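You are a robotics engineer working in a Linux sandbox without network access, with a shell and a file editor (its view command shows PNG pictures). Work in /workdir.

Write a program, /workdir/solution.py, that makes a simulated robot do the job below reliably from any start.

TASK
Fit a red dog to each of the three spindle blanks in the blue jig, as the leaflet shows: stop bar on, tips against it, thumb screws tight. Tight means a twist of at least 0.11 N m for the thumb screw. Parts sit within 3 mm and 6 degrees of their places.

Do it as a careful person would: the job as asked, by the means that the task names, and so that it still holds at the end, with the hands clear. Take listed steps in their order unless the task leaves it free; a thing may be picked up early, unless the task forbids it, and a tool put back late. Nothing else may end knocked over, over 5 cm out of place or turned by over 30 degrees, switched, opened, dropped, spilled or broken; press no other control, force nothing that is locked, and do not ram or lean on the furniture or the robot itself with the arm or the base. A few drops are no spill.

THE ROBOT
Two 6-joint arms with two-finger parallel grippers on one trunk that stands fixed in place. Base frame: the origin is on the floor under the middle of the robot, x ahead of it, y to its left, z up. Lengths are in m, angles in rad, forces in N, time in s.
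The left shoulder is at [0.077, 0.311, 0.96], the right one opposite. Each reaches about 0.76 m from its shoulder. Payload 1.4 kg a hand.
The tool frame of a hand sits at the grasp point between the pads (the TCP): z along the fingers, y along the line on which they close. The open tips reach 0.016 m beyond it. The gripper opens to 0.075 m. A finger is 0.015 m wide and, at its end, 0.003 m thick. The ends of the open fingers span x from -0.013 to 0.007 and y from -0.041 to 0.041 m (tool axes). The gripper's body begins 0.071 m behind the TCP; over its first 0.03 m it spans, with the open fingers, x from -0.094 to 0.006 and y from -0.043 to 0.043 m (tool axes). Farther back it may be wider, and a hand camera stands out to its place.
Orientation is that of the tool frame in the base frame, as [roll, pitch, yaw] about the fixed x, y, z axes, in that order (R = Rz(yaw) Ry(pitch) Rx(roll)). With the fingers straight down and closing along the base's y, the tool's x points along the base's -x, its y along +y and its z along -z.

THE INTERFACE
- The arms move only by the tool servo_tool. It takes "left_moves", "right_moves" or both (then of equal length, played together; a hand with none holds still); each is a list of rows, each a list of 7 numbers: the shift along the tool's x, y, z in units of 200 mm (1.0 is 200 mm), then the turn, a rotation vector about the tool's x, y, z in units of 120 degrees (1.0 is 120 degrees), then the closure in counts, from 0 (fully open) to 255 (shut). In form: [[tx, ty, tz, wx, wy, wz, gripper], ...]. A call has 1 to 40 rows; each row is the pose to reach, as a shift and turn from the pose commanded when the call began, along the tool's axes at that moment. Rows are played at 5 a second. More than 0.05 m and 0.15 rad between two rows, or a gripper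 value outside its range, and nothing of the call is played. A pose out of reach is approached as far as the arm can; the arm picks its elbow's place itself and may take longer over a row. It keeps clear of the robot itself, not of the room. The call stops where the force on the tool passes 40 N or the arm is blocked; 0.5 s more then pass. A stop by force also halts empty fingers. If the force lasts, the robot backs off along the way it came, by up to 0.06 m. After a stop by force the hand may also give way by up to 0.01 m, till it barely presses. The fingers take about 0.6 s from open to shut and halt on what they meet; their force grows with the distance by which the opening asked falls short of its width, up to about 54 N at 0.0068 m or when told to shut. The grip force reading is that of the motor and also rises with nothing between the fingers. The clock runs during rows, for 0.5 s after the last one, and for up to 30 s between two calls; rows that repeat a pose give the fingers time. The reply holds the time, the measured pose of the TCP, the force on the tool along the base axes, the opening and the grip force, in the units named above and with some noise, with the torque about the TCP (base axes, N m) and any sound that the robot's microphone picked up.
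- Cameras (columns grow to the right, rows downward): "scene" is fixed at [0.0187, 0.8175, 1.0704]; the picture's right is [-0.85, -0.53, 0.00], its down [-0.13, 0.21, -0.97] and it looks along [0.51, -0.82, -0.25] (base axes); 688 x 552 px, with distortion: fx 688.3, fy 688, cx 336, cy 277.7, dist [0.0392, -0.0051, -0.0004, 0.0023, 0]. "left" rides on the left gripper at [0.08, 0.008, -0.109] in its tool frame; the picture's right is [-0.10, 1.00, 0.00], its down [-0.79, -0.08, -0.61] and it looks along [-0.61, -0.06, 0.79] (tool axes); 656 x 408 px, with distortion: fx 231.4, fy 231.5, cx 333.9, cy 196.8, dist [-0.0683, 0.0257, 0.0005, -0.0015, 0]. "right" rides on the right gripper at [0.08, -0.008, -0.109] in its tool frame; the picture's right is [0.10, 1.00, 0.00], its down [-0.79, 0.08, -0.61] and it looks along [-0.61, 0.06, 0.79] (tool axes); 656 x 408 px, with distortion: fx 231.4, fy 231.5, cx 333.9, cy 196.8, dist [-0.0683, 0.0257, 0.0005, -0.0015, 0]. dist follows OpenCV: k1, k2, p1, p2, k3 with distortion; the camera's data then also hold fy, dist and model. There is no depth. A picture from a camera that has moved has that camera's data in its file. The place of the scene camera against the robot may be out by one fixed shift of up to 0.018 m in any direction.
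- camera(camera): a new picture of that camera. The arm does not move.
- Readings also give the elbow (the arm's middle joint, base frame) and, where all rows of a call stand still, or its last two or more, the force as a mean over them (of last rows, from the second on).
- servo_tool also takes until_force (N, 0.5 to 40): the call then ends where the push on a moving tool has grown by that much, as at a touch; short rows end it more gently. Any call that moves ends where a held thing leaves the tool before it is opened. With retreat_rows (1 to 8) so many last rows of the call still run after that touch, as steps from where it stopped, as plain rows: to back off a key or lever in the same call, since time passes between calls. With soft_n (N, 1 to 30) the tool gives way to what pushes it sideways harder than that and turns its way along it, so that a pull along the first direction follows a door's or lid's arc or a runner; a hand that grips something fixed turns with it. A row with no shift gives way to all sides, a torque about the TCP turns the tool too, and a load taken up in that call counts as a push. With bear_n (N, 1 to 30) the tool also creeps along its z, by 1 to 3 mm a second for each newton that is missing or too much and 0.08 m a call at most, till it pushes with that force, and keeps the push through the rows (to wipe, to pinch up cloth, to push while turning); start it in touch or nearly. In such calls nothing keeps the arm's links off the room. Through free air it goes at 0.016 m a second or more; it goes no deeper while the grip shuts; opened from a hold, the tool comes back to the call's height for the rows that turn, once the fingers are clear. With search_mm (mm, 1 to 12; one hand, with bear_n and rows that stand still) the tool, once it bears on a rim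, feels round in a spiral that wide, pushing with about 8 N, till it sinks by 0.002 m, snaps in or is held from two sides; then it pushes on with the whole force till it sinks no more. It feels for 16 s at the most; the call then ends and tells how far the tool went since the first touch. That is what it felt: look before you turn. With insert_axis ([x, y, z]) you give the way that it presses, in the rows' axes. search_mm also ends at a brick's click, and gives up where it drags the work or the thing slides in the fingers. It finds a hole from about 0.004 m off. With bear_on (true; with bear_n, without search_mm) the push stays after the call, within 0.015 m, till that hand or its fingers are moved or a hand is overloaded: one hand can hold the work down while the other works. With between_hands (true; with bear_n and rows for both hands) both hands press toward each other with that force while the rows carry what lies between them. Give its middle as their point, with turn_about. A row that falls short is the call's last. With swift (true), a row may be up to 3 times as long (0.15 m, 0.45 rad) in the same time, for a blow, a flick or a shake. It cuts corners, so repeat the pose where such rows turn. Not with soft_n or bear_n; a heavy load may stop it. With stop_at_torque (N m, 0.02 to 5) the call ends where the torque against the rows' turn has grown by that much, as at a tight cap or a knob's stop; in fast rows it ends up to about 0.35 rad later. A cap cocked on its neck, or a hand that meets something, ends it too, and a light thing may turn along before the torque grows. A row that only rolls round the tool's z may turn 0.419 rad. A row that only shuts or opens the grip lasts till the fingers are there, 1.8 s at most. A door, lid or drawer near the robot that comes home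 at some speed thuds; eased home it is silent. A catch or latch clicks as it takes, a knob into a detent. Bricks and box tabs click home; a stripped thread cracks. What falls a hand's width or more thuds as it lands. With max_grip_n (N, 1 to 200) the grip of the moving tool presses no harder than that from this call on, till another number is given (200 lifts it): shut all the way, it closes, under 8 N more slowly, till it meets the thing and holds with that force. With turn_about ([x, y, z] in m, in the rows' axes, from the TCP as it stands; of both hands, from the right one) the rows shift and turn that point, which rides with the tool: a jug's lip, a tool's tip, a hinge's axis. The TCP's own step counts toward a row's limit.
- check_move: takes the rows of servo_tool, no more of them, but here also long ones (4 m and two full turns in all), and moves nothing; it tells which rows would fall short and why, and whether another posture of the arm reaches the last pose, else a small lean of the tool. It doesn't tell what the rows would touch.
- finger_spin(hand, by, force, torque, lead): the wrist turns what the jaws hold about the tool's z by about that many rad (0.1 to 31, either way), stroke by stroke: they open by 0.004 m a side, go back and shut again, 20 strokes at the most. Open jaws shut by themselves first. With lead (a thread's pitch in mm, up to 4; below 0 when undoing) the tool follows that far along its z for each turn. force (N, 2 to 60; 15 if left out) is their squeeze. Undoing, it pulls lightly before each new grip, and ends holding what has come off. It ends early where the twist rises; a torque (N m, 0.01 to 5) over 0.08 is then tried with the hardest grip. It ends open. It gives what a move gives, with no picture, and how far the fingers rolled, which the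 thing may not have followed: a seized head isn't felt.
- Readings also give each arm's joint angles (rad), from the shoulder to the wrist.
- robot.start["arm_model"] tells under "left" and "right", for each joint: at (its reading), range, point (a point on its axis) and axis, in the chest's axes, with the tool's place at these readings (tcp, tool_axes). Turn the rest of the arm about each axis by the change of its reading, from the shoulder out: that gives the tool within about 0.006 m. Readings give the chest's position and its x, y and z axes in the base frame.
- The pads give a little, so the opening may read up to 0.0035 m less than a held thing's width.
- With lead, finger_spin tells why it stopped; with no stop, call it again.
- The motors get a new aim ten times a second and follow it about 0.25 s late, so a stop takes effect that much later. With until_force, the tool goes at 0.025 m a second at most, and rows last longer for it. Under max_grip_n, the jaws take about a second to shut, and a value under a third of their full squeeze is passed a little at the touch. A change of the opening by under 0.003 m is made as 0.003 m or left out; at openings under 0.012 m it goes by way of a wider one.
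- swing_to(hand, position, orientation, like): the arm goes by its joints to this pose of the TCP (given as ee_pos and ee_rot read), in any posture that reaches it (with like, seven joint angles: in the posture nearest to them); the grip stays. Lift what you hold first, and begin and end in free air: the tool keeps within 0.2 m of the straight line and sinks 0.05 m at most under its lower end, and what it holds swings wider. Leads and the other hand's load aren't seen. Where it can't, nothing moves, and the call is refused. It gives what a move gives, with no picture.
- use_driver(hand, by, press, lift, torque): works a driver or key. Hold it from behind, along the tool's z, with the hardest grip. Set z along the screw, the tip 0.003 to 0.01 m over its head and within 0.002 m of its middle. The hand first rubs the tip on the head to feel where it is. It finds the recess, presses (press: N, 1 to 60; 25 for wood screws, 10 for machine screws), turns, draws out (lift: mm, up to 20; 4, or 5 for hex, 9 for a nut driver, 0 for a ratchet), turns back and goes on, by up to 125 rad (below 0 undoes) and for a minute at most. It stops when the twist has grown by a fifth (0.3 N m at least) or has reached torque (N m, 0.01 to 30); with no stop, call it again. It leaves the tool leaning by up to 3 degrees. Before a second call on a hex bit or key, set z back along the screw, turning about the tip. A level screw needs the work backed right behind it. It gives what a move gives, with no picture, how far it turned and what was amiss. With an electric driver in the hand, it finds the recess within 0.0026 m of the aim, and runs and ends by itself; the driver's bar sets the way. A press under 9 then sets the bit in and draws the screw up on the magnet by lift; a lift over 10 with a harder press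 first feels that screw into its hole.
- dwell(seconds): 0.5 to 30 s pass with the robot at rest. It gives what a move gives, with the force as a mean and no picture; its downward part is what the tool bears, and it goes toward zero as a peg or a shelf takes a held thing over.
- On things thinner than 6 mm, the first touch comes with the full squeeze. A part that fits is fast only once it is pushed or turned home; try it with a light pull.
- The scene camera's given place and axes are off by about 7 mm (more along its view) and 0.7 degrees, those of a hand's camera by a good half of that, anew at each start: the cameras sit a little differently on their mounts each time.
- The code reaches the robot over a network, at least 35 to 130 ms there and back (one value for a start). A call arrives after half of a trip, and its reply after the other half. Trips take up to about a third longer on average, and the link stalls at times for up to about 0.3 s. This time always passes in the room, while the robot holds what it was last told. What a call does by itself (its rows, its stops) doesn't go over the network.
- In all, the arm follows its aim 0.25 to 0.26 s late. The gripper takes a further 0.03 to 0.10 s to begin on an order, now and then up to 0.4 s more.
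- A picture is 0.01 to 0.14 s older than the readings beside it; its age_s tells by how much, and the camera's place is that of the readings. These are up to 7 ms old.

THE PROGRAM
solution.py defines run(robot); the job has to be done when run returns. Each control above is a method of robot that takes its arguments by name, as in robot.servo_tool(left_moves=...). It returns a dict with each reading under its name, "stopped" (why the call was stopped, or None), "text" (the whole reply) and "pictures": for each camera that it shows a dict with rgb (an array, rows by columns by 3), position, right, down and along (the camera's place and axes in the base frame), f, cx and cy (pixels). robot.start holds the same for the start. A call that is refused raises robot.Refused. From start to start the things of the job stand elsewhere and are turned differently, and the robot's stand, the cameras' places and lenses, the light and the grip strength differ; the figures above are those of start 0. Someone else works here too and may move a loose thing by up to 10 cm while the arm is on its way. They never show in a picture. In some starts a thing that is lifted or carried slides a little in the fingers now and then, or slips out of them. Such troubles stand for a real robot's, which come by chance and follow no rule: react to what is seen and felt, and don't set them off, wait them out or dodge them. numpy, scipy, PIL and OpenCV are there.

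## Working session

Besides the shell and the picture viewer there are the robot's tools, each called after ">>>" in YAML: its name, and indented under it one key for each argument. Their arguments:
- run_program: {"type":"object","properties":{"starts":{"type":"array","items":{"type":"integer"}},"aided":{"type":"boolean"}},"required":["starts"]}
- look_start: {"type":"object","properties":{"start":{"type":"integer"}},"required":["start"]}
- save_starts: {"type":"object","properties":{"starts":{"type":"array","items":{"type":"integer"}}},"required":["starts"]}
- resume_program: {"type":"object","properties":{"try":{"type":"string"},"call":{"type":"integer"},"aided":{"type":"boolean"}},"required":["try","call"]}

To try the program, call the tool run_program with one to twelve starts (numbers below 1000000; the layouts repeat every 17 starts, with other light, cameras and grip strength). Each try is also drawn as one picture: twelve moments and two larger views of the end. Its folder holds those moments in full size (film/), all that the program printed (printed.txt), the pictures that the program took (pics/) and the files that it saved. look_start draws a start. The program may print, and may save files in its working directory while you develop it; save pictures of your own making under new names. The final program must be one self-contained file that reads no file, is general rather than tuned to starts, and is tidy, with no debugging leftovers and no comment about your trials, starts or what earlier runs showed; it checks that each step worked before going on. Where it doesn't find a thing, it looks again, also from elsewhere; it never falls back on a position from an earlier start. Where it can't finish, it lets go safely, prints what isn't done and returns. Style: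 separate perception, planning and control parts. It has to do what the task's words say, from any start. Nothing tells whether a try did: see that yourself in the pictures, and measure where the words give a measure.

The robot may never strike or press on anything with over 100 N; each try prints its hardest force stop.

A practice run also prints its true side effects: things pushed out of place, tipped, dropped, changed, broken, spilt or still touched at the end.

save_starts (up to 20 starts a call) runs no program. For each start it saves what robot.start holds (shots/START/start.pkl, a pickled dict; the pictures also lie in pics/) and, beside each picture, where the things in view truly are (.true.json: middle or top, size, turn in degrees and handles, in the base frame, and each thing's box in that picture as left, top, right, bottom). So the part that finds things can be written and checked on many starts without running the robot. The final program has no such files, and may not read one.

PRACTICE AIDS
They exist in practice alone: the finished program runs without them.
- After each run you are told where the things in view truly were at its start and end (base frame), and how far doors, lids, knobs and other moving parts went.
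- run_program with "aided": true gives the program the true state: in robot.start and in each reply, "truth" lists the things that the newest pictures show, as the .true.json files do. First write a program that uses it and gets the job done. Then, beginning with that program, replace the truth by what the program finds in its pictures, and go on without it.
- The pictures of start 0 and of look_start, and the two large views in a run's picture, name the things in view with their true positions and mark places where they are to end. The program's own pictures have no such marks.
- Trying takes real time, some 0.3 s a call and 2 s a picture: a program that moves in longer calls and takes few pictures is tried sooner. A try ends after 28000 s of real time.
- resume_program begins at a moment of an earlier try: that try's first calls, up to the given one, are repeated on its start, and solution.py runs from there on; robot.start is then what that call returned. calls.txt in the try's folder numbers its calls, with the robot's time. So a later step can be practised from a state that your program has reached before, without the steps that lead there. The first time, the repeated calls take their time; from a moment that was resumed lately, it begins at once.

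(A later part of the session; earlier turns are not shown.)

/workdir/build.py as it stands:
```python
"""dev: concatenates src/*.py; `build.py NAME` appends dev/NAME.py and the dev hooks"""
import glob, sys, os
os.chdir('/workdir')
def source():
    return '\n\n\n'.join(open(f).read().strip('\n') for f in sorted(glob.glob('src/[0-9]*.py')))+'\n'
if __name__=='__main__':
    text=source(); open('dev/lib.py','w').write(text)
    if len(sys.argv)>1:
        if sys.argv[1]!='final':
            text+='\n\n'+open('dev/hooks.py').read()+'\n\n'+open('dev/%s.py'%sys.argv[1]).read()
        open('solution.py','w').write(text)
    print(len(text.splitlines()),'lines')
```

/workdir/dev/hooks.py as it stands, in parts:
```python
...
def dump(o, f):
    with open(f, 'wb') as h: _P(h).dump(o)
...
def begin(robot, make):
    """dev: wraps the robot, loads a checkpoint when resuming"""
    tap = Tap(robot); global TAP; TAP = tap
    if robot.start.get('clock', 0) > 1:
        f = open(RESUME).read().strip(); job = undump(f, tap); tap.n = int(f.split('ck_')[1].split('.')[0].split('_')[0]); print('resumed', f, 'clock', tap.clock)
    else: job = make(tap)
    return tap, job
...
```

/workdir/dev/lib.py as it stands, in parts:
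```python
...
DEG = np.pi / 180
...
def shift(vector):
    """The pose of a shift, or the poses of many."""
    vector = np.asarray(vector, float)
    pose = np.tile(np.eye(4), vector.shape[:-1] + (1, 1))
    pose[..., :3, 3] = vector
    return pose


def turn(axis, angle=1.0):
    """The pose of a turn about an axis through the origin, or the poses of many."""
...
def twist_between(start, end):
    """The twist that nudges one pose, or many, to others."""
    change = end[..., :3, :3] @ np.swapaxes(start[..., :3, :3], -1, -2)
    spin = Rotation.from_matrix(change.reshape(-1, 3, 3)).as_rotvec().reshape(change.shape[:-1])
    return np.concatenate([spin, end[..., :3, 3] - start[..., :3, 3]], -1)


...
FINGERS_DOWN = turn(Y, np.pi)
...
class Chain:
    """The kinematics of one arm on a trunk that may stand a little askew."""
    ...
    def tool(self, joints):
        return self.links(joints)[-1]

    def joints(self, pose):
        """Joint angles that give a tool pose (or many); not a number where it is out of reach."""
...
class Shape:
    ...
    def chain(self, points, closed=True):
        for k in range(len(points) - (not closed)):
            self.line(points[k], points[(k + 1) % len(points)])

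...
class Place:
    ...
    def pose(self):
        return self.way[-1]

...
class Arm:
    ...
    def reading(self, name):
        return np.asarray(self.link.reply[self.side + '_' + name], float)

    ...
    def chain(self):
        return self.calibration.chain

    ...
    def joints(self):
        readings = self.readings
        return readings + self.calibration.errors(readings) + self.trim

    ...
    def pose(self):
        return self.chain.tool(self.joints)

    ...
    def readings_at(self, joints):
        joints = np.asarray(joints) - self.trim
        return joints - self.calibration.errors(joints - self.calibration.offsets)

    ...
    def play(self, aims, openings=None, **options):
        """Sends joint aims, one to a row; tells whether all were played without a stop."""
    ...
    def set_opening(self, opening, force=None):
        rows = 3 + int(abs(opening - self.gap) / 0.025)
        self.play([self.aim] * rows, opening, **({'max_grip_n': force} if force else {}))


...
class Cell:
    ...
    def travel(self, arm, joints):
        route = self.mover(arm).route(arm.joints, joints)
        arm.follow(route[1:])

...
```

```bash
cd /workdir && cat src/55_grips.py dev/dv.py dev/off.py dev/t3.py
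```

```text
# ======================================================================================
# Planning: grips and places
# ======================================================================================

@dataclass
class Grips:
    """Ways to hold a part: tool poses in the part's frame, widths, costs and the points held."""
    poses: np.ndarray
    widths: np.ndarray
    costs: np.ndarray
    points: np.ndarray = None


def grips_around(*spots, flips=(0, np.pi)):
    """Grips from all sides at (point, closing axis, width, depths, cost) spots, given in mm.

    A depth tells how far beyond the TCP the point lies; the deeper in the jaws, the better.
    """
    rows = []
    for point, axis, width, depths, cost in spots:
        point = np.array(point) * MM
        frame = shift(point) @ turn(np.cross(Y, axis), 90 * DEG)
        for depth, flip, angle in itertools.product(depths, flips, np.arange(0, 360, 6) * DEG):
            pad = np.array([min(0.35 * depth - 2, 2), 0, depth]) * MM
            rows.append((frame @ turn(Y, angle) @ turn(Z, flip) @ shift(-pad), width * MM,
                         cost + 0.008 * (depth ** 2 - min(depths) ** 2), point))
    return Grips(*map(np.array, zip(*rows)))


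SCREW_TIP = HEAD_HEIGHT / 2 - SCREW_LENGTH
GRIPS = {
    'bar': grips_around(*[((0, y, 0), axis, width, (6, 10, 15), abs(y) / 30)
                          for y in (0, 15, -15, 35, -35) for axis, width in ((X, 16), (Z, 22))]),
    'dog': grips_around(((0, 0, 2), X, 11.8, (3, 5, 7, 10, 13), 0),
                        ((0, 0, 0), Y, 24.2, (6, 9, 12), 2), ((0, 0, 13), Y, 14.1, (9, 12), 1.5)),
    'blank': grips_around(*[((0, 0, z), Y, 8, (5, 8, 11, 13), abs(z) / 50)
                            for z in (-40, -25, -13, -10, -7, -4, -1, 15, 32)],
                          ((0, 0, 59), Y, 11.6, (7, 11), 1.5), flips=[0]),
    'screw': grips_around(((0, 0, 0), Y, 21.8, (5, 7, 9, 11, 13), 0),
                          *[((0, 0, z), Y, 5, (10, 13), 2) for z in (-17, -23)],
                          ((0, 0, -12), Y, 10.4, (8, 11, 13), 2),
                          ((0, 0, -11.8), Z, SCREW_LENGTH, (9, 12), 3), flips=[0])}
ROLLS = turn(Z, np.arange(0, 360, 6) * DEG)
SYMMETRIES = {'bar': turn(np.array([0 * X, X, Y, Z]), np.pi), 'dog': ROLLS[::30],
              'blank': ROLLS, 'screw': ROLLS}

# A part that the jaws meet askew comes square with them as they shut: turns that it may take.
SKEWS = {'bar': grid([0], (-25, -17, -9, 0, 9, 17, 25), (-48, -36, -24, -12, 0, 12, 24, 36, 48)) * DEG,
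         'dog': grid([0], [-12, 0, 12], [-20, -10, 0, 10, 20]) * DEG,
         'blank': np.zeros((1, 3)), 'screw': np.zeros((1, 3))}


def hand_samples():
    """Points on the shut hand, sparser away from the tips, and their travel per metre of opening."""
    points = skin_of(hand_things(np.eye(4), 0))
    spread = skin_of(hand_things(np.eye(4), 1)) - points
    spacing = np.select([points[:, 2] > -0.012, points[:, 2] > -0.04], [0.003, 0.007], 0.014)
    cells = np.c_[(points / spacing[:, None]).round(), spread[:, 1], spacing]
    corners = ConvexHull(points + 0.02 * spread).vertices
    kept = np.union1d(np.unique(cells, axis=0, return_index=True)[1], corners)
    return points[kept], spread[kept]


HAND_POINTS, HAND_SPREAD = hand_samples()
HAND_ALLOWANCE = 0.04 * np.maximum(norm(HAND_POINTS, axis=1) - 0.02, 0)
HAND_CORNERS = ConvexHull(HAND_POINTS + 0.02 * HAND_SPREAD).vertices
LEAST_ROOM, AMPLE_ROOM = 1.0 * MM, 4 * MM
SIDE_ROOM = 4.5 * MM
TOUCH = 0.6 * MM
HOVER = 0.03


def hand_rooms(tools, gaps, obstacles):
    """The clearance of a hand at each of some tool poses, with an opening for each."""
    local = HAND_POINTS + gaps[:, None, None] * HAND_SPREAD
    points = local @ np.swapaxes(tools[:, :3, :3], 1, 2) + tools[:, None, :3, 3] + TOUCH * Z
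    rooms = distances(points.reshape(-1, 3), obstacles, 0.015).reshape(len(tools), -1)
    return (rooms - HAND_ALLOWANCE).min(1)


def way_out(tools):
    """The direction nearest to straight up in which open jaws can leave a part."""
    closing = tools[..., :3, 1]
    return unit(Z - closing * closing[..., 2:])


def posture_costs(chain, tools):
    """What speaks against tool poses: infinite where the arm cannot take them over the table."""
    lowest = (tools[..., 2, :3] @ (HAND_POINTS + 0.02 * HAND_SPREAD)[HAND_CORNERS].T).min(-1)
    usable = (tools[..., 2, 2] < -0.35) & (lowest + tools[..., 2, 3] > TABLE_TOP)
    room = np.full(usable.shape, -1.0)
    room[usable] = joint_room(chain.joints(tools[usable]))
    costs = 4 * np.maximum(0.35 - room, 0) + 0.6 * (1 + tools[..., 2, 2])
    return np.where(room > JOINT_MARGIN / 2, costs, np.inf)


def roomiest(paths, gaps, costs, obstacles):
    """Of some paths of an open hand, with their costs, the best one and its cost with clearance."""
    best, least = None, np.inf
    order = np.argsort(costs)[:min(np.isfinite(costs).sum(), 24)]
    for batch in np.array_split(order, [2, 8]):
        batch = batch[costs[batch] < least]
        rooms = np.full(len(batch), AMPLE_ROOM)
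        for stage in range(paths.shape[1]):
            fit = rooms > LEAST_ROOM
            if fit.any():
                rooms[fit] = np.minimum(rooms[fit], hand_rooms(
                    paths[batch[fit], stage], gaps[batch[fit]], obstacles))
        for k, room in zip(batch, rooms):
            total = costs[k] + 2 * (AMPLE_ROOM - room) ** 2 / (AMPLE_ROOM - LEAST_ROOM) ** 2
            if room > LEAST_ROOM and total < least:
                best, least = k, total
    return best, least


def with_ways_out(tools):
    """Each tool pose, and poses on the way out from it."""
    steps = np.array([0, 0.3, 0.6, 1])[:, None] * HOVER * way_out(tools)[:, None]
    return shift(steps) @ tools[:, None]


class Pickups:
    """The ways in which an arm can take up a part, for each of its grips."""

    def __init__(self, chain, part, obstacles):
        self.chain, self.part, self.obstacles = chain, part, obstacles
        self.grips, skews = GRIPS[part.kind], SKEWS[part.kind]
        pivots = shift(self.grips.points)[:, None]
        turns = ROLLS if SYMMETRIES[part.kind] is ROLLS else turn(skews)
        self.tools = part.pose @ pivots @ turns @ (inv(pivots) @ self.grips.poses[:, None])
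        slope = np.abs(self.tools[..., 2, 1])
        self.askew = (np.where(slope < 0.72, 1.5 * slope ** 2, np.inf)
                      + 6 * np.sum(skews ** 2, axis=1) + 2 * norm(skews, axis=1))
        self.costs = posture_costs(chain, self.tools) + self.askew
        self.best = functools.cache(self.find_best)

    def find_best(self, number):
        """Tool pose, opening and cost of the best way to take a grip."""
        usable = np.isfinite(self.costs[number])
        tools = self.tools[number, usable]
        local = carry(self.part.pose, SKINS[self.part.kind][0]) - tools[:, None, :3, 3]
        x, y, z = np.moveaxis(local @ tools[:, :3, :3], -1, 0)
        between = (z < 0.017) & (x < 0.008) & (x > 0.9 * z - 0.021)
        low, high = np.where(between, y, 1).min(1), np.where(between, y, -1).max(1)
        tools, widths = tools @ shift((low + high)[:, None] / 2 * Y), high - low
        fouled = np.any((z < -0.055) & (x < 0.015), axis=1) | (widths < 0)
        if len(SKEWS[self.part.kind]) == 1:
            fouled |= np.abs(widths - self.grips.widths[number]) > MM
        costs = np.where(fouled, np.inf, posture_costs(self.chain, tools) + self.askew[number, usable])
        tools, gaps = np.r_[tools, tools], np.r_[widths + 2 * SIDE_ROOM, widths + SIDE_ROOM]
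        costs = np.where(gaps < WIDE_OPEN, np.r_[costs, costs + 1], np.inf)
        k, cost = roomiest(with_ways_out(tools), gaps, costs, self.obstacles)
        return (None, None, cost) if k is None else (tools[k], gaps[k], cost)


@dataclass
class Place:
    """Where a part is to go: its poses on the way in, from hovering to home."""
    kind: str
    way: np.ndarray
    grip_costs: object = None

    @property
    def pose(self):
        return self.way[-1]

    def nearest(self, pose):
        """The symmetry of the part that brings its home pose nearest to a pose."""
        turns = SYMMETRIES[self.kind]
        if turns is ROLLS:
            local = inv(self.pose) @ pose
            return turn(Z, np.arctan2(local[1, 0] - local[0, 1], local[0, 0] + local[1, 1]))
        return turns[np.argmin(norm(twist_between(self.pose @ turns, pose)[:, :3], axis=1))]


class Deliveries:
    """The ways in which an arm can bring a part to a place, for each of some grips."""

    def __init__(self, chain, place, grips, obstacles):
        self.place, self.grips, self.obstacles = place, grips, obstacles
        self.ways = place.way @ SYMMETRIES[place.kind][:, None]
        tools = self.ways[:, [0, -1]] @ grips.poses[:, None, None]
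        self.costs = posture_costs(chain, tools).max(-1)
        if place.grip_costs:
            self.costs += place.grip_costs(tools[:, :, -1], self.ways[:, -1], self.costs)
        self.best = functools.cache(self.find_best)

    def find_best(self, number):
        """The part's poses on the best way in with a grip, and the cost."""
        tools = self.ways @ self.grips.poses[number]
        paths = np.concatenate([with_ways_out(tools[:, -1]), tools[:, :-1]], 1)
        gaps = np.full(len(tools), self.grips.widths[number] + SIDE_ROOM)
        k, cost = roomiest(paths, gaps, self.costs[number], self.obstacles)
        return None if k is None else self.ways[k], cost


@dataclass
class Transfer:
    """How to take a part: tool pose, opening, the expected hold, and where it is to go."""
    tool: np.ndarray
    opening: float
    grip: np.ndarray
    width: float
    place: Place
    cost: float


def best_transfer(pickups, deliveries, limit=np.inf):
    """The best grip that both takes a part up and brings it to a place, if there is one."""
    grips, best = pickups.grips, None
    reach_costs = pickups.costs.min(1)
    bounds = grips.costs + reach_costs + deliveries.costs.min(1)
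    for number in np.argsort(bounds)[:300]:
        if bounds[number] >= limit:
            break
        cost = grips.costs[number] + deliveries.best(number)[1]
        if cost + reach_costs[number] < limit:
            tool, opening, taking = pickups.best(number)
            if cost + taking < limit:
                best = Transfer(tool, opening, grips.poses[number], grips.widths[number],
                                deliveries.place, cost + taking)
                limit = best.cost - 0.1
    return best


# How a part may be set down to be taken anew: as it is let go, as it comes to rest, and the cost.
RESTS = {'bar': [(0 * X, 0 * X, 0), (90 * DEG * X, 90 * DEG * X, 4)],
         'dog': [(90 * DEG * Y, 90 * DEG * Y, 0)], 'blank': [(89 * DEG * Y, 89 * DEG * Y, 0)],
         'screw': [(70 * DEG * Y, 70 * DEG * Y, 0), (90 * DEG * Y, 90 * DEG * Y, 1),
                   (112 * DEG * Y, 90 * DEG * Y, 3)]}
REGRIP_COST = 3.0


def free_spots(chain, part, obstacles):
    """Two spots on the table, within easy reach, with room for a part and a hand."""
    spots = grid(np.arange(0.26, 0.6, 0.02), np.arange(-0.54, 0.55, 0.02), [TABLE_TOP + 0.008])
    room = distances(spots, [thing for thing in obstacles if thing is not FURNITURE], 0.15)
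    costs = (20 * np.abs(norm((spots - chain.base[:3, 3])[:, :2], axis=1) - 0.36)
             + 40 * np.maximum(part.shape.size + 0.06 - room, 0) + 2 * norm(spots - part.middle, axis=1))
    costs[room < part.shape.size + 0.015] = np.inf
    first = spots[costs.argmin()]
    costs[norm(spots - first, axis=1) < 0.1] = np.inf
    return first, spots[costs.argmin()]


def on_table(kind, spot, attitude):
    lowest = carry(attitude, SKINS[kind][0])[:, 2].min()
    return shift([*spot[:2], TABLE_TOP - lowest]) @ attitude


def plan_transfer(chains, part, place, obstacles):
    """The arm and the transfer that bring a part to a place, or to a spot where it can be taken anew."""
    grips, best, limit = GRIPS[part.kind], None, np.inf
    pickups = [Pickups(chain, part, obstacles) for chain in chains]
    deliveries = [Deliveries(chain, place, grips, obstacles) for chain in chains]
    for k in range(len(chains)):
        transfer = best_transfer(pickups[k], deliveries[k], limit)
        if transfer:
            best, limit = (k, transfer), transfer.cost
    if limit < REGRIP_COST + 3:
        return best
    onward = []
    for k, chain in enumerate(chains):
        if np.isfinite(deliveries[k].costs.min()):
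            for spot, yaw, (let_go, at_rest, cost) in itertools.product(
                    free_spots(chain, part, obstacles), np.arange(0, 360, 45) * DEG, RESTS[part.kind]):
                rested = part.at(on_table(part.kind, spot, turn(Z, yaw) @ turn(at_rest)))
                second = best_transfer(Pickups(chain, rested, obstacles), deliveries[k], limit - cost)
                cost += REGRIP_COST + (second.cost if second else 3 * REGRIP_COST)
                onward.append((cost, on_table(part.kind, spot, turn(Z, yaw) @ turn(let_go))))
    for cost, pose in sorted(onward, key=lambda entry: entry[0]):
        for k, chain in enumerate(chains):
            if cost + 1 < limit and np.isfinite(pickups[k].costs.min()):
                aside = Deliveries(chain, Place(part.kind, lowering(pose, 30)), grips, obstacles)
                first = best_transfer(pickups[k], aside, limit - cost)
                if first:
                    best, limit = (k, first), first.cost + cost - 0.3
    return best


def lowering(pose, *heights):
    return shift(np.array(heights + (0,))[:, None] * MM * Z) @ pose


def bar_place(jig):
    home = jig.pose @ shift(np.array([0, PIN_Y, PIN_BLOCK_TOP + 11]) * MM) @ turn(Z, 90 * DEG)
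    return Place('bar', lowering(home, 45, 20))


def dog_place(jig, slot):
    home = jig.pose @ shift(np.array([slot, 0, BORE_HEIGHT]) * MM) @ turn(Z, 90 * DEG)
    return Place('dog', lowering(home, 50, 20))


BLANK_STROKE = 27.0


def blank_place(jig, slot):
    middle = np.array([slot, PIN_Y - 8 - BLANK_LENGTH / 2, BORE_HEIGHT]) * MM
    home = jig.pose @ shift(middle) @ turn(X, 90 * DEG)
    laid = home @ shift(BLANK_STROKE * MM * Z)

    def between_plates(tools, parts, costs):
        along = np.einsum('gsj,sj->gs', tools[..., :3, 3] - parts[:, :3, 3], parts[:, :3, 2])
        return np.where((along > -0.02) & (along < 0.04), 0, 2)

    return Place('blank', np.r_[lowering(laid, 25), [home]], between_plates)


def screw_place(dog):
    """The screw with its tip just inside the dog's thread, and room to turn it on from there."""
    home = dog.pose @ shift((DOG_TOP - SCREW_TIP - 3) * MM * Z)

    def free_to_turn(tools, parts, costs):
        onward = np.array([np.roll(costs, step, axis=1) for step in range(1, 25)])
        steps = np.cumprod(np.isfinite(onward), axis=0).sum(0)
        on_head = norm(tools[..., :3, 3] - parts[:, :3, 3], axis=-1) < 0.0115
        return np.where(on_head & (steps >= 5), 3 * (1 - steps / 24), np.inf)

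    return Place('screw', lowering(home, 20), free_to_turn)
import subprocess, os; os.environ.get("NOBUILD") or subprocess.run(["python3","/workdir/build.py"],stdout=subprocess.DEVNULL)
exec(compile(open('/workdir/dev/lib.py').read(),'/workdir/dev/lib.py','exec'))
exec(compile(open('/workdir/dev/hooks.py').read(),'/workdir/dev/hooks.py','exec'))
exec(compile(open('/workdir/dev/off.py').read(),'/workdir/dev/off.py','exec'))
def load_raw(n):
    raw,mounts=pickle.load(open('/workdir/data/%s.pkl'%n,'rb'))
    S=[]
    for r in raw:
        s=Shot(r,r['side'],r['joints'],r['gap'],[Thing(*b) for b in r['by']]); s.truth=r['truth']; S.append(s)
    return S,{k:Calibration(k,m) for k,m in mounts.items()}
def truth_of(S):
    th={}
    for s in S:
        for t in s.truth or []: th[(t['name'],tuple(np.round(t['centre'],2)))]=t
    return list(th.values())
NAMES={'bar':'stop bar','dog':'carrier dog','blank':'spindle blank','screw':'thumb screw','dog board':'dog board','blank board':'blank board','leaflet':'dog fitting leaflet'}
def gauge(scene,T):
    A=[];B=[]
    for k in ('dog board','blank board'):
        m=scene.one(k); t=[t for t in T if t['name']==k]
        if m and t: A.append(m.pose[:2,3]); B.append(t[0]['centre'][:2])
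    A=np.array(A);B=np.array(B)
    if len(A)<2: return turn(Z,-heading(scene.one('jig').pose[:3,0]))
    a=heading(B[1]-B[0])-heading(A[1]-A[0]); G=turn(Z,a); G[:2,3]=B.mean(0)-G[:2,:2]@A.mean(0); return G
def compare(scene,T,only=None,tol=None):
    G=gauge(scene,T); out=[]
    for t in scene.things:
        if t.kind=='jig' or (only and t.kind not in only): continue
        c=[x for x in T if x['name']==NAMES[t.kind]]
        if not c: out.append('%s ?'%t.kind); continue
        m=carry(G,t.middle); x=min(c,key=lambda x:norm(m-x['centre'])); P=G@t.pose
        e=(m-x['centre'])*1000; tilt=np.degrees(angle_between(P[:3,2],Z))
        if t.kind=='bar': tilt=min(tilt,180-tilt)
        yaw=(np.degrees(heading(P[:3,0]))-x['yaw']+90*(t.kind=='leaflet')*-1+180)%360-180
        if t.kind=='bar': yaw=(yaw+90)%180-90
        if t.kind in('screw','blank'): yaw=0
        if tol is None or norm(e)>tol or abs(tilt-x['tilt'])>tol*2 or abs(yaw)>tol*2: out.append('%s %s yaw %.1f tilt %.0f/%d'%(t.kind,e.round(1),yaw,tilt,x['tilt']))
    return out
exec(open('/workdir/dev/dv.py').read())
print(len(HAND_POINTS),{k:len(g.poses) for k,g in GRIPS.items()}) if sys.argv[1]=='0' else 0
def desc(t,part):
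    if t is None: return 'NONE'
    g=t.grip; return 'c%.1f tilt%.0f w%.0f/%.0f at%s a%s'%(t.cost,np.degrees(angle_between(t.tool[:3,2],-Z)),t.width*1e3,t.opening*1e3,(g[:3,3]*1e3).round().astype(int),g[:3,2].round(1))
def one(n):
    sc,S,C=undump('/tmp/pt%s.pkl'%n); jig=sc.one('jig'); out=[]
    def plan(part,place,sides):
        t0=time.process_time(); obs=sc.others(part)+[FURNITURE]
        r=plan_transfer([C[s].chain for s in SIDES],part,place,obs)
        if r is None: return 'NONE'
        return 'LR'[r[0]]+' '+desc(r[1],part)+('' if r[1].place is place else ' via %s %s'%(r[1].place.pose[:2,3].round(2),r[1].place.pose[:3,2].round(1)))+' %.0fs'%(time.process_time()-t0)
    bar=sc.one('bar'); p=bar_place(jig); out.append('bar '+plan(bar,p,['left'])); bar.pose=p.pose
    dogs=sorted(sc.all('dog'),key=lambda d:d.middle[1])
    for d,x in zip(dogs,SLOT_X):
        p=dog_place(jig,x); r=plan(d,p,['left']); d.pose=p.pose
        if x>0: out.append('dog '+r)
    for d,x in zip(sc.all('blank'),SLOT_X):
        p=blank_place(jig,x); r=plan(d,p,['right']); d.pose=p.pose
        if x>0: out.append('blank '+r)
    for s in sc.all('screw'): out.append('screw(%s) '%s.pose[:3,2].round(1)+plan(s,screw_place(dogs[0]),['left']))
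    print(n,'\n  '.join(out),flush=True)
for n in sys.argv[1:]: one(n)
```

View /workdir/start0/pics/000_scene.png

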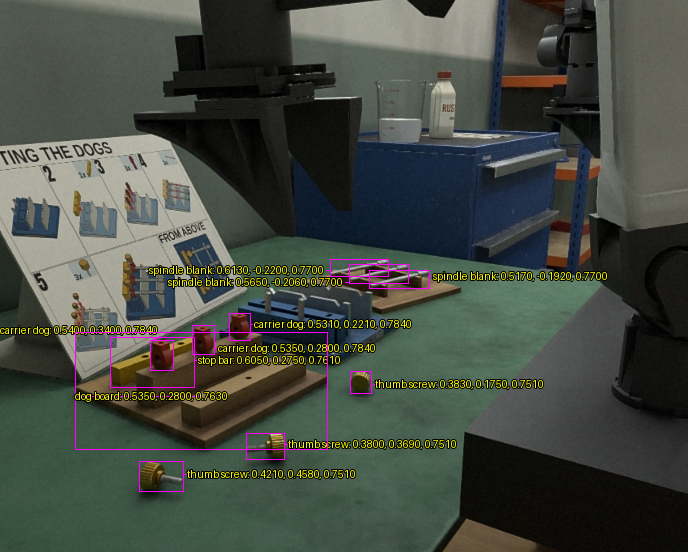

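```bash
cd /workdir && cat > /tmp/a.py <<'E'
exec(open('/workdir/dev/dv.py').read())
L=pickle.load(open('runs/010_start0/ctl.pkl','rb')); ch=Chain('left')
np.set_printoptions(precision=1,suppress=True,linewidth=200)
last=None
for tag,aim,q,F,M,tg,cl in L:
    e=twist_between(ch.tool(aim),ch.tool(q))
    s='%-9s lag%s  off mm%s F%s'%(tag,(aim-q)*1e3,e[3:]*1e3,F)
    if last is not None: s+=' mv%s'%((q-last)*1e3)
    if tg is not None: s+=' err%s'%(twist_between(ch.tool(tg),ch.tool(q))[3:]*1e3)
    last=q
    if tag[0] in 'acd' or 'rand' in tag: print(s)
E
python3 /tmp/a.py
```

```text
aarrive   lag[  1.   14.2 -11.8  -6.9   6.2   2.9]  off mm[-3.   1.4  2.8] F[-1.1  0.7  0.3]
await     lag[  1.   14.2 -11.5  -7.3   6.2   2.9]  off mm[-3.   1.4  2.9] F[-1.7  1.1  0.3] mv[ 0.  -0.1 -0.3  0.4  0.   0. ]
astep     lag[ 0.8 14.9 -7.  -0.7  8.3  0.9]  off mm[-1.  -0.4  5.5] F[-0.5  1.1 -0.5] mv[ 0.8  3.4 -2.5 -5.4  0.2  3.1]
astep     lag[  1.2   2.3  15.5 -14.7   5.8   0.6]  off mm[ 0.6 -0.7  5.1] F[-0.1 -0.3  0.8] mv[  0.3  16.6 -20.6  15.1   4.7   1.4]
astep     lag[0.7 7.9 0.6 0.4 7.1 1.8]  off mm[ 0.4 -1.1  4.4] F[ 0.3 -0.6 -0.3] mv[  1.1  -1.5  16.9 -13.8   0.9  -0.2]
astep     lag[ 1.5 10.   0.7 -3.9  6.5  2.5]  off mm[ 0.1 -0.2  5.2] F[-1.6  1.9 -0.5] mv[-0.1  1.9  1.8  5.5  2.9  0.4]
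astep     lag[ 1.3 14.9 -3.4  6.   6.5  2.3]  off mm[ 1.3 -1.1  7.5] F[ 0.  -1.1 -0.7] mv[ 0.9 -0.9  6.1 -8.7  2.3  1.2]
astep     lag[ 1.9 12.9  0.2  2.6  3.9  2.2]  off mm[ 1.7 -0.4  7.4] F[ 0.4  0.7 -0.3] mv[ 0.1  6.1 -1.7  4.6  4.8  1.2]
astep     lag[ 2.  13.3  5.   1.7  4.8  1.9]  off mm[ 2.6 -1.1  9.1] F[ 0.3 -0.5  0.2] mv[ 0.5  3.6 -2.8  2.1  1.4  1.3]
astep     lag[ 2.4  5.7  5.2 -6.4  4.6 -0.8]  off mm[0.7 0.3 4.2] F[-0.7  0.4 -1.2] mv[ 0.3 11.7  1.7  9.4  2.4  3.7]
astep     lag[ 2.7 10.7  0.6 -0.8  6.5  2.8]  off mm[ 1.1 -0.   5.8] F[-1.2 -0.2  0.5] mv[ 0.4 -0.9  6.5 -4.4  0.4 -2.5]
astep     lag[ 3.4 11.3 -1.4  5.2  8.1  2.3]  off mm[ 1.9 -0.4  5.9] F[0.7 0.3 0.8] mv[-0.   3.5  4.  -4.8  0.7  1.5]
astep     lag[ 2.7 12.6 -1.6 -2.4  3.2 -0. ]  off mm[0.8 0.7 6. ] F[ 1.1 -0.4  0.6] mv[1.3 2.7 2.1 8.7 7.1 3.4]
astep     lag[ 1.  13.6 -3.1  0.9  3.   1. ]  off mm[ 0.7 -0.3  6.3] F[-1.3  0.7  0. ] mv[ 2.3  3.1  3.5 -2.   2.5  0. ]
astep     lag[ 0.6  7.7 -1.  -2.5  0.8  0.2]  off mm[0.1 0.2 3.6] F[-1.8  1.8 -1.2] mv[-0.2  1.8 -4.1  2.2 -0.1 -0.2]
astep     lag[ 0.5  3.5  1.1 -7.3 -0.8 -1.2]  off mm[-0.7  0.8  1.6] F[-0.5  0.9  0.7] mv[-0.5  0.2 -4.   3.5 -0.6  0.3]
astep     lag[ 0.6 -1.2  5.4 -6.2 -3.3 -1.8]  off mm[0.3 0.8 0.7] F[-1.   0.5 -0.4] mv[-0.8  0.6 -6.2 -2.2  0.2 -0.5]
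astep     lag[ 0.5 -5.2  4.3 -3.4 -2.6  0.7]  off mm[ 0.2  0.8 -1.6] F[ 1.2 -0.5  0. ] mv[-0.5 -0.  -0.8 -4.  -2.9 -3.5]
astep     lag[-0.4 -8.5  5.  -7.5 -5.7 -3.6]  off mm[-0.7  1.1 -3.5] F[-0.9  0.6 -0.4] mv[ 0.2 -0.8 -2.7  2.9  0.8  3.2]
astep     lag[  0.9 -12.1   2.8  -0.4   0.4   0.3]  off mm[-0.2  0.7 -5.7] F[ 0.7  0.2 -0.6] mv[-1.9 -0.4  0.2 -8.3 -8.3 -4.9]
astep     lag[ -1.  -14.    0.3  -0.2  -5.2  -2.6]  off mm[-1.   0.8 -7.5] F[ 1.9 -1.7 -0.2] mv[ 1.2 -2.1  0.6 -1.4  3.4  1.8]
astep     lag[ -0.9 -18.1   1.   -2.3  -4.3   1.5]  off mm[-1.5  1.2 -9.8] F[ 0.4 -0.7 -0.3] mv[-0.8  0.  -2.6  0.9 -3.2 -5.1]
astep     lag[ -0.8 -17.9  -2.9  -1.2  -8.4  -0.8]  off mm[ -1.8   2.1 -10.8] F[-0.1 -0.3 -1. ] mv[-0.8 -4.3  1.9 -2.4  1.9  1.2]
astep     lag[ -0.9 -19.7  -4.8  -0.7  -7.3   1.3]  off mm[ -2.3   2.2 -12.5] F[-0.2 -1.1 -0.8] mv[-0.5 -2.2 -0.  -1.6 -3.4 -3.2]
astep     lag[ -1.5 -16.6  -3.6  -0.8  -9.   -1.8]  off mm[ -1.8   1.7 -10.3] F[ 2.  -0.7 -0.5] mv[-0.1 -7.2 -3.2 -1.1 -0.5  2.1]
astep     lag[ -2.2 -18.1  -3.9  -1.4 -11.   -1.5]  off mm[ -2.1   1.8 -11.3] F[ 0.1  0.  -1.1] mv[ 0.1 -2.5 -1.6 -0.6 -0.3 -1.3]
astep     lag[ -1.5 -15.4   3.8  -6.7  -8.2  -2.5]  off mm[-1.3  1.2 -7.7] F[-0.2 -0.6  0.2] mv[-0.1  1.3 -5.7  6.5 -0.6  2.1]
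astep     lag[ -1.3 -10.3   2.4  -0.6  -5.1  -1. ]  off mm[-0.3  0.2 -4.8] F[-0.2 -0.8 -1.2] mv[ 0.5 -1.1  3.3 -4.9 -0.8 -0.4]
astep     lag[-1.3 -6.   1.1  1.6 -2.2  0.5]  off mm[-0.1 -0.4 -2.7] F[-0.5 -0.4  0.9] mv[ 0.6 -0.3  3.2 -1.  -0.6 -0.5]
astep     lag[-0.1 -2.3  3.3  3.   0.3  2. ]  off mm[ 1.1 -0.7  0.2] F[ 0.8  0.2 -0.1] mv[-0.5  0.4 -0.2 -0.3 -0.3 -0.5]
astep     lag[-0.9  0.2  2.1  3.6  0.7  1.8]  off mm[ 0.8 -1.2  1.2] F[ 0.4  0.4 -0.2] mv[1.5 1.6 3.1 0.7 1.9 1.3]
astep     lag[-0.7  4.4 -2.4  8.8  0.8 -1.3]  off mm[ 1.2 -1.4  2.5] F[ 0.7 -0.3  0.7] mv[ 0.4 -0.2  6.5 -4.1  2.1  4.1]
astep     lag[ 0.8  4.8  7.3 -9.   2.6 -0.9]  off mm[ 0.3 -0.2  4.2] F[-0.8  0.3 -0.3] mv[-0.8  3.6 -7.7 19.   0.5  0.6]
astep     lag[0.1 9.6 0.1 2.7 4.5 1.3]  off mm[ 1.  -1.3  5.5] F[ 0.6 -0.3  1.5] mv[  1.4  -0.8   9.1 -10.5   0.4  -1.1]
astep     lag[ 0.2 13.6  1.1  3.2  5.5  2.2]  off mm[ 1.6 -1.8  8. ] F[ 0.2 -0.5  0.3] mv[0.6 0.1 1.  0.6 1.2 0.1]
astep     lag[ 0.4  9.5  4.4 -0.   3.3 -0.4]  off mm[ 1.6 -1.4  6.6] F[-1.   1.4  0.5] mv[ 0.5  8.1 -1.3  4.5  4.4  3.7]
astep     lag[ 2.2 13.   5.4  2.4  5.1 -0.2]  off mm[ 3.  -1.4  9. ] F[-0.6  0.4  0.5] mv[-1.1  0.6  1.  -1.2  0.5  0.8]
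astep     lag[2.  8.2 5.3 0.8 7.1 1.9]  off mm[ 2.1 -1.3  6.1] F[-1.1 -0.1  0.1] mv[ 0.8  8.9  2.   2.7  0.2 -1.1]
arand     lag[ -2.3 -20.2   1.7  -6.4  -4.2  -2.8]  off mm[ -2.2   0.5 -11.3] F[-0.3  0.4 -0.7] mv[ -7.9 -46.5 -24.9  -2.7 -30.6 -14.8] err[ 0.6 -1.  -1.1]
arand     lag[  0.9 -19.1  15.2 -10.4   5.4   0.3]  off mm[ 0.  -0.5 -6.5] F[ 2.3 -0.7  0.7] mv[ 2.3  0.6 -2.   3.9  5.9  4.9] err[ 0.1 -0.7 -0.6]
arand     lag[ -4.  -16.   14.4 -15.   -3.9  -4.1]  off mm[-1.5 -1.2 -5.3] F[ 1.1 -1.1 -0.2] mv[-5.1 -0.1  2.1 -1.1 -8.4 -7.5] err[-1.3 -1.1  0.2]
arand     lag[  1.9 -19.7  11.1  -2.8   6.6   2.9]  off mm[ 0.8 -0.3 -7.5] F[ 0.9 -0.1  0.4] mv[  6.3  -7.4  18.4 -14.2   8.4   6.9] err[ 0.8 -0.5 -1.6]
arand     lag[  1.1 -26.6  25.  -15.9  -7.1   1.9]  off mm[ 1.5  1.2 -7.4] F[ 2.3 -1.3  0.1] mv[ 0.8  0.1  6.2  0.1 -1.   1. ] err[ 0.7 -0.9 -2. ]
arand     lag[ -2.4 -15.9   6.2  -6.9  -8.   -7.2]  off mm[-1.   0.2 -7.2] F[-0.1 -0.2 -1. ] mv[ -1.9  -0.4 -18.3  12.3   0.9   1.2] err[ 0.5 -0.4  2.1]
arand     lag[ -4.3 -15.5  15.2 -10.8  -4.5  -6.5]  off mm[-0.6 -2.  -4.2] F[ 0.7  0.1 -1. ] mv[-3.9  0.6  1.3 -4.  -7.2 -5.9] err[-0.3 -1.9  1.2]
arand     lag[-0.7 15.6 -6.9  6.8  2.5 -4.4]  off mm[ 0.4 -1.4  6.9] F[-1.2  0.8 -0.8] mv[  3.8   8.3 -16.2   4.1   9.5  -2.1] err[ 0.1 -1.   1.5]
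arand     lag[ -3.1 -14.3  16.2  -7.   -4.    3.3]  off mm[ 0.7 -1.6 -2.8] F[ 1.5 -1.3 -0.2] mv[-3.2 -2.1  5.5 -5.1 -9.1  0.8] err[ 0.9 -1.8  2.6]
arand     lag[  1.1 -23.7  20.  -13.5   1.    2. ]  off mm[ 0.5  0.3 -7.5] F[ 1.8 -1.4  0. ] mv[ 4.2 -1.1  9.1  5.2 12.1  5. ] err[ 0.6  0.1 -1.7]
brand     lag[ -2.  -17.5  -7.3   0.5  -4.2  -4.7]  off mm[-2.9  1.2 -9. ] F[ 0.4 -0.1 -0.6] mv[ -5.9 -26.9 -17.8 -29.6 -21.4 -17.5] err[ 0.3 -0.7 -1.9]
brand     lag[-4.7 11.1 -5.6  4.3  3.8 -6.4]  off mm[-1.  -2.8  3.3] F[-2.6  0.8 -0.3] mv[ -0.8   6.2 -18.2  12.9   7.1  -1.8] err[-0.2 -0.6 -0.8]
brand     lag[ -5.8 -19.    8.9  -3.9 -10.6  -8.6]  off mm[-0.5 -1.  -5.8] F[ 1.9 -0.1  0.9] mv[ 1.1 -3.6  7.6 -2.1 -0.6  2.1] err[ 0.3 -0.1 -1.8]
brand     lag[ -1.8  15.1 -10.    6.4  -2.3  -4.5]  off mm[-0.2 -0.6  3.8] F[-1.7  2.1  0.6] mv[ -1.1   9.1 -26.7  14.   -8.3  -1.2] err[-0.5 -0.5 -0.1]
brand     lag[ -4.1 -16.5  13.3  -5.8   6.   -6.7]  off mm[-0.6 -3.1 -3.6] F[ 0.6 -0.2  0.4] mv[-3.4 -1.4  7.9 -7.8  6.8 -3.5] err[ 0.7 -1.2  0.3]
brand     lag[ -4.7 -19.6  11.8  -6.7  -6.5  -5.5]  off mm[-0.4 -1.1 -5.3] F[ 0.7 -0.8  0.7] mv[  0.9 -10.9  15.4   1.   -2.5  -0.9] err[-0.3 -1.3 -1.2]
brand     lag[-4.5 12.3 -7.7 -1.9  6.3 -5.2]  off mm[-2.8 -2.2  3.5] F[-2.3  1.3 -0.8] mv[-2.7 10.1 -9.9 -3.5  2.3 -2.8] err[-0.3 -0.8 -0.8]
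brand     lag[  0.7 -17.4   6.1  -4.3  -6.7   0.5]  off mm[ 0.   1.6 -5.7] F[ 1.3 -0.3 -0.2] mv[  7.5 -12.2  23.2  -6.6  -2.2   9.6] err[-0.8 -0.6 -1.7]
brand     lag[ -2.3 -18.2  10.4  -6.2   4.4  -7. ]  off mm[-0.9 -1.8 -4.9] F[ 0.4  0.4 -0.7] mv[-2.5 -0.7 -0.4 -0.5  3.9 -0.6] err[ 0.4  0.2 -1. ]
brand     lag[  0.   17.1 -13.    6.7  -6.3  -3.1]  off mm[0.1 1.  3.9] F[-1.9  0.9  0.2] mv[  4.    9.7 -14.3   1.7  -4.3  -2.1] err[-1.3 -0.6 -0. ]
chover    lag[-3.3 11.4  7.6 -7.8  7.9 -1.9]  off mm[ 0.7 -4.3  5.7] F[-0.3  0.2  3.4] mv[ 282.3  -51.1  615.8 -561.8   -4.6  287.8]
cpress4   lag[ -3.8  20.1   9.8 -18.7   7.8  -2.4]  off mm[ 0.6 -4.5  9.3] F[-0.2  0.8  5.2] mv[ 0.5  1.2 -0.1 -1.   0.   0.5]
cpress8   lag[ -2.8  29.8  11.  -29.6   7.8  -2.5]  off mm[ 0.8 -4.2 13.1] F[-0.3  0.7  6.2] mv[-0.9  0.2  0.6 -0.8  0.   0. ]
cpress12  lag[ -3.4  39.3  12.1 -40.2   7.9  -2.1]  off mm[ 0.6 -4.3 16.8] F[-1.3  1.7  8.6] mv[ 0.6  0.6  0.4 -1.  -0.  -0.4]
cpress16  lag[ -3.8  48.3  13.2 -50.2   7.8  -2.4]  off mm[ 0.5 -4.4 20.3] F[-1.7  2.4  9.8] mv[ 0.4  1.2  0.3 -1.5  0.   0.4]
cpress20  lag[ -4.1  57.9  14.1 -60.7   7.8  -2.8]  off mm[ 0.4 -4.5 24. ] F[-1.5  1.6 11.7] mv[ 0.4  0.7  0.2 -0.9  0.   0.4]
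cpress25  lag[ -3.4  71.1  12.9 -71.6  10.8  -2.1]  off mm[ 0.2 -4.6 28.7] F[-1.8  3.1 14.7] mv[-0.7 -0.2  2.2 -3.2 -3.  -0.7]
cpress30  lag[ -1.5  78.2  21.9 -93.8  17.6   1.4]  off mm[-0.  -4.8 33.3] F[-0.9  3.1 16.7] mv[-2.   6.2 -8.3  8.3 -6.8 -3.5]
cpress20  lag[ -0.6  53.5  21.1 -68.4  17.7   2.3]  off mm[ 0.3 -4.6 24.1] F[-0.6  1.6 12.9] mv[-0.9 -1.7 -0.9  2.6 -0.1 -0.9]
cpress10  lag[ -0.3  30.3  16.5 -39.3  19.3   2.6]  off mm[ 0.2 -4.7 14.7] F[-0.4  0.5  8.8] mv[-0.3 -2.3  1.4 -0.4 -1.6 -0.3]
cpress0   lag[  0.8   7.5  13.3 -13.3  19.3   3.7]  off mm[ 0.6 -4.5  5.7] F[ 0.1 -0.1  3.3] mv[-1.1 -1.9 -1.4  3.4 -0.1 -1.1]
cbear     lag[ 0.1  5.5 11.8 -9.9 19.3  3. ]  off mm[ 0.3 -4.6  4.7] F[0.2 0.9 8. ] mv[ 0.7  1.9  1.4 -3.4  0.1  0.7]
cafter    lag[ 0.1  5.5 11.8 -9.9 19.3  3. ]  off mm[ 0.3 -4.6  4.7] F[-0.7  0.   7.6] mv[0. 0. 0. 0. 0. 0.]
cup       lag[  2.2 -37.4 -17.6  31.1  14.5   6.2]  off mm[ -5.2   3.1 -16.6] F[-0.1  0.3 -1. ] mv[ -2.1 -47.   -4.3  82.8   4.8  -3.2]
cresync   lag[ 0.1 -2.7  0.1  0.4  0.5 -0. ]  off mm[-0.3  0.2 -0.9] F[-0.4  0.4  0.3] mv[-0.1  2.7 -0.1 -0.4 -0.5  0. ]
dhover    lag[  0.9  23.4   3.6 -15.1  -9.3  -3.7]  off mm[ 3.1 -1.   7.4] F[-2.1  4.  10.6] mv[   90.8  -254.8   659.7 -1059.     14.1  -724.6]
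dpress4   lag[  0.5  38.5   2.1 -26.7  -9.5  -4.1]  off mm[ 2.9 -1.  11. ] F[-4.6  6.3 15.8] mv[ 0.5  1.2  2.7 -5.9  0.2  0.4]
dpress8   lag[  0.7  54.    3.2 -43.4  -9.4  -3.9]  off mm[ 3.  -1.  14.8] F[-6.1  7.6 18.9] mv[-0.3  1.  -0.2 -0.8 -0.2 -0.2]
dpress12  lag[  0.9  69.3   3.3 -58.8  -9.2  -3.8]  off mm[ 3.  -0.9 18.4] F[-7.6  9.  23.1] mv[-0.2  1.4  0.5 -1.9 -0.1 -0.2]
dpress16  lag[ -0.   83.2   2.8 -72.1  -9.9  -4.5]  off mm[ 2.7 -1.  21.6] F[-9.7 10.7 29.2] mv[ 1.   2.9  0.9 -3.8  0.6  0.7]
dpress20  lag[ -0.3  98.3   2.4 -86.8 -10.   -4.7]  off mm[ 2.6 -1.  25.1] F[-11.5  12.8  35. ] mv[ 0.3  1.9  0.5 -2.3  0.2  0.2]
dpress25  lag[ 2.   1.5  1.9 -3.4  1.3  1.5]  off mm[0.7 0.1 0.6] F[0.8 1.  1.7] mv[ -3.  -12.2  -6.2  24.3   3.6  -0.9]
dbear     lag[ 2.4 -2.9  5.  -5.   1.4  1.9]  off mm[ 0.9  0.1 -0.4] F[-4.5  5.2 10. ] mv[-0.4  4.4 -3.   1.6 -0.2 -0.4]
dafter    lag[ 2.4 -2.9  5.  -5.   1.4  1.9]  off mm[ 0.9  0.1 -0.4] F[-4.1  4.1  9.8] mv[0. 0. 0. 0. 0. 0.]
dup       lag[  4.8 -38.2   4.5  19.4   1.1   2.4]  off mm[  1.2   1.2 -10. ] F[-0.2  0.7 -1.1] mv[ -1.7 -91.5 -24.1 134.8 -14.5  -5.8]
dresync   lag[ 2.  -0.5 -0.3 -1.2 -0.7 -0.8]  off mm[ 0.3  0.9 -0.4] F[ 1.5 -0.1  0.3] mv[-2.   0.5  0.3  1.2  0.7  0.8]
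```

```bash
cd /workdir && ls runs/010_start0 | head -20; sed -n 60,72p runs/010_start0/calls.txt | cut -c1-200; cat > dev/x_ctl2.py <<'E'
def run(robot):
    tap, cell = begin(robot, Cell)
    try:
        arm = cell.arms[0]; arm.link.reply = robot.start; arm.set_opening(0.0)
        L = []
        def rec(tag, target=None):
            L.append((tag, arm.aim.copy(), arm.readings, arm.reading('force'), arm.reading('joint angles'), None if target is None else arm.readings_at(target), tap.clock))
        for name, T in (('a', shift([0.5, 0.1, 0.86]) @ turn(Y, -35 * DEG) @ FINGERS_DOWN),):
            cell.travel(arm, arm.chain.joints(T)); rec('arrive')
            for k in range(4): arm.play([arm.aim] * 2); rec('same')
            for k in range(8): arm.play([arm.aim + [0,0,0,0,0,1e-5]] * 2); rec('tiny')
            for k in range(8): arm.play([arm.aim + [0,0,0,0,0,3e-3]] * 2); rec('j6')
            for k in range(8): arm.play([arm.aim + [3e-3,0,0,0,0,0]] * 2); rec('j1')
            for k in range(8): arm.play([arm.aim + [0,0,0,3e-3,0,0]] * 2); rec('j4')
            for k in range(8): arm.play([arm.aim + [0,0,3e-3,0,0,0]] * 2); rec('j3')
            for k in range(8): arm.play([arm.aim + np.array([0,0,0,1e-3,0,0])*(j+1) for j in range(6)]); rec('j4slow')
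            for k in range(8):
                arm.aim = arm.aim + [0,0,0,3e-3,0,0]; pose = arm.ideal.tool(arm.aim)
                arm.link.reply = tap.swing_to(hand='left', position=pose[:3, 3].tolist(), orientation=Rotation.from_matrix(pose[:3, :3]).as_euler('xyz').tolist()); rec('swing')
        pickle.dump(L, open('ctl.pkl', 'wb'))
    except Exception: traceback.print_exc(file=sys.stdout)
E
python3 build.py x_ctl2; ls /workdir/runs/010_start0/ck_*_survey.pkl > dev/resume.txt; cat dev/resume.txt
```

```text
calls.txt
ck_64_survey.pkl
ctl.pkl
film
film.png
pics
printed.txt
solution.py
60 122.5 s camera
61 126.4 s servo_tool
62 127.2 s servo_tool
63 127.2 s camera
64 131.8 s servo_tool
65 154.7 s servo_tool
66 159.0 s servo_tool
67 160.6 s servo_tool
68 161.5 s servo_tool
69 162.5 s servo_tool
70 163.5 s servo_tool
71 164.4 s servo_tool
72 165.4 s servo_tool
1983 lines
/workdir/runs/010_start0/ck_64_survey.pkl
```

>>> resume_program:
  try: "010_start0"
  call: 64

```text
start 0: the program ran to its end; ended at 201 s after 62 calls; force stops 0; side effects: none; picture: runs/011_start0/film.png
truly, at the start (base frame, m): stop bar middle [0.605, 0.275, 0.761], turned -4.0 degrees; carrier dog middle [0.54, 0.34, 0.784], turned -94.0 degrees; spindle blank middle [0.517, -0.192, 0.77], turned 147.0 degrees; carrier dog middle [0.535, 0.28, 0.784], turned -94.0 degrees; spindle blank middle [0.565, -0.206, 0.77], turned 73.0 degrees; carrier dog middle [0.531, 0.221, 0.784], turned -94.0 degrees; spindle blank middle [0.613, -0.22, 0.77], turned 0.0 degrees; thumb screw middle [0.421, 0.458, 0.751], turned 104.0 degrees; thumb screw middle [0.38, 0.369, 0.751], turned -44.0 degrees; thumb screw middle [0.383, 0.175, 0.751], turned -163.0 degrees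; dog board middle [0.535, 0.28, 0.763], turned -94.0 degrees
truly, at the end (base frame, m): stop bar middle [0.605, 0.275, 0.761], turned -4.0 degrees; carrier dog middle [0.54, 0.34, 0.784], turned -94.0 degrees; spindle blank middle [0.517, -0.192, 0.77], turned 147.0 degrees; carrier dog middle [0.535, 0.28, 0.784], turned -94.0 degrees; spindle blank middle [0.565, -0.206, 0.77], turned 73.0 degrees; carrier dog middle [0.531, 0.221, 0.784], turned -94.0 degrees; spindle blank middle [0.613, -0.22, 0.77], turned 0.0 degrees; thumb screw middle [0.421, 0.458, 0.751], turned 104.0 degrees; thumb screw middle [0.38, 0.369, 0.751], turned -44.0 degrees; thumb screw middle [0.383, 0.175, 0.751], turned -163.0 degrees; dog board middle [0.535, 0.28, 0.763], turned -94.0 degrees; dog fitting leaflet middle [0.8, 0.161, 0.873], turned -79.0 degrees; blank board middle [0.565, -0.206, 0.755], turned -107.0 degrees
resumed /workdir/runs/010_start0/ck_64_survey.pkl clock 131.8
```

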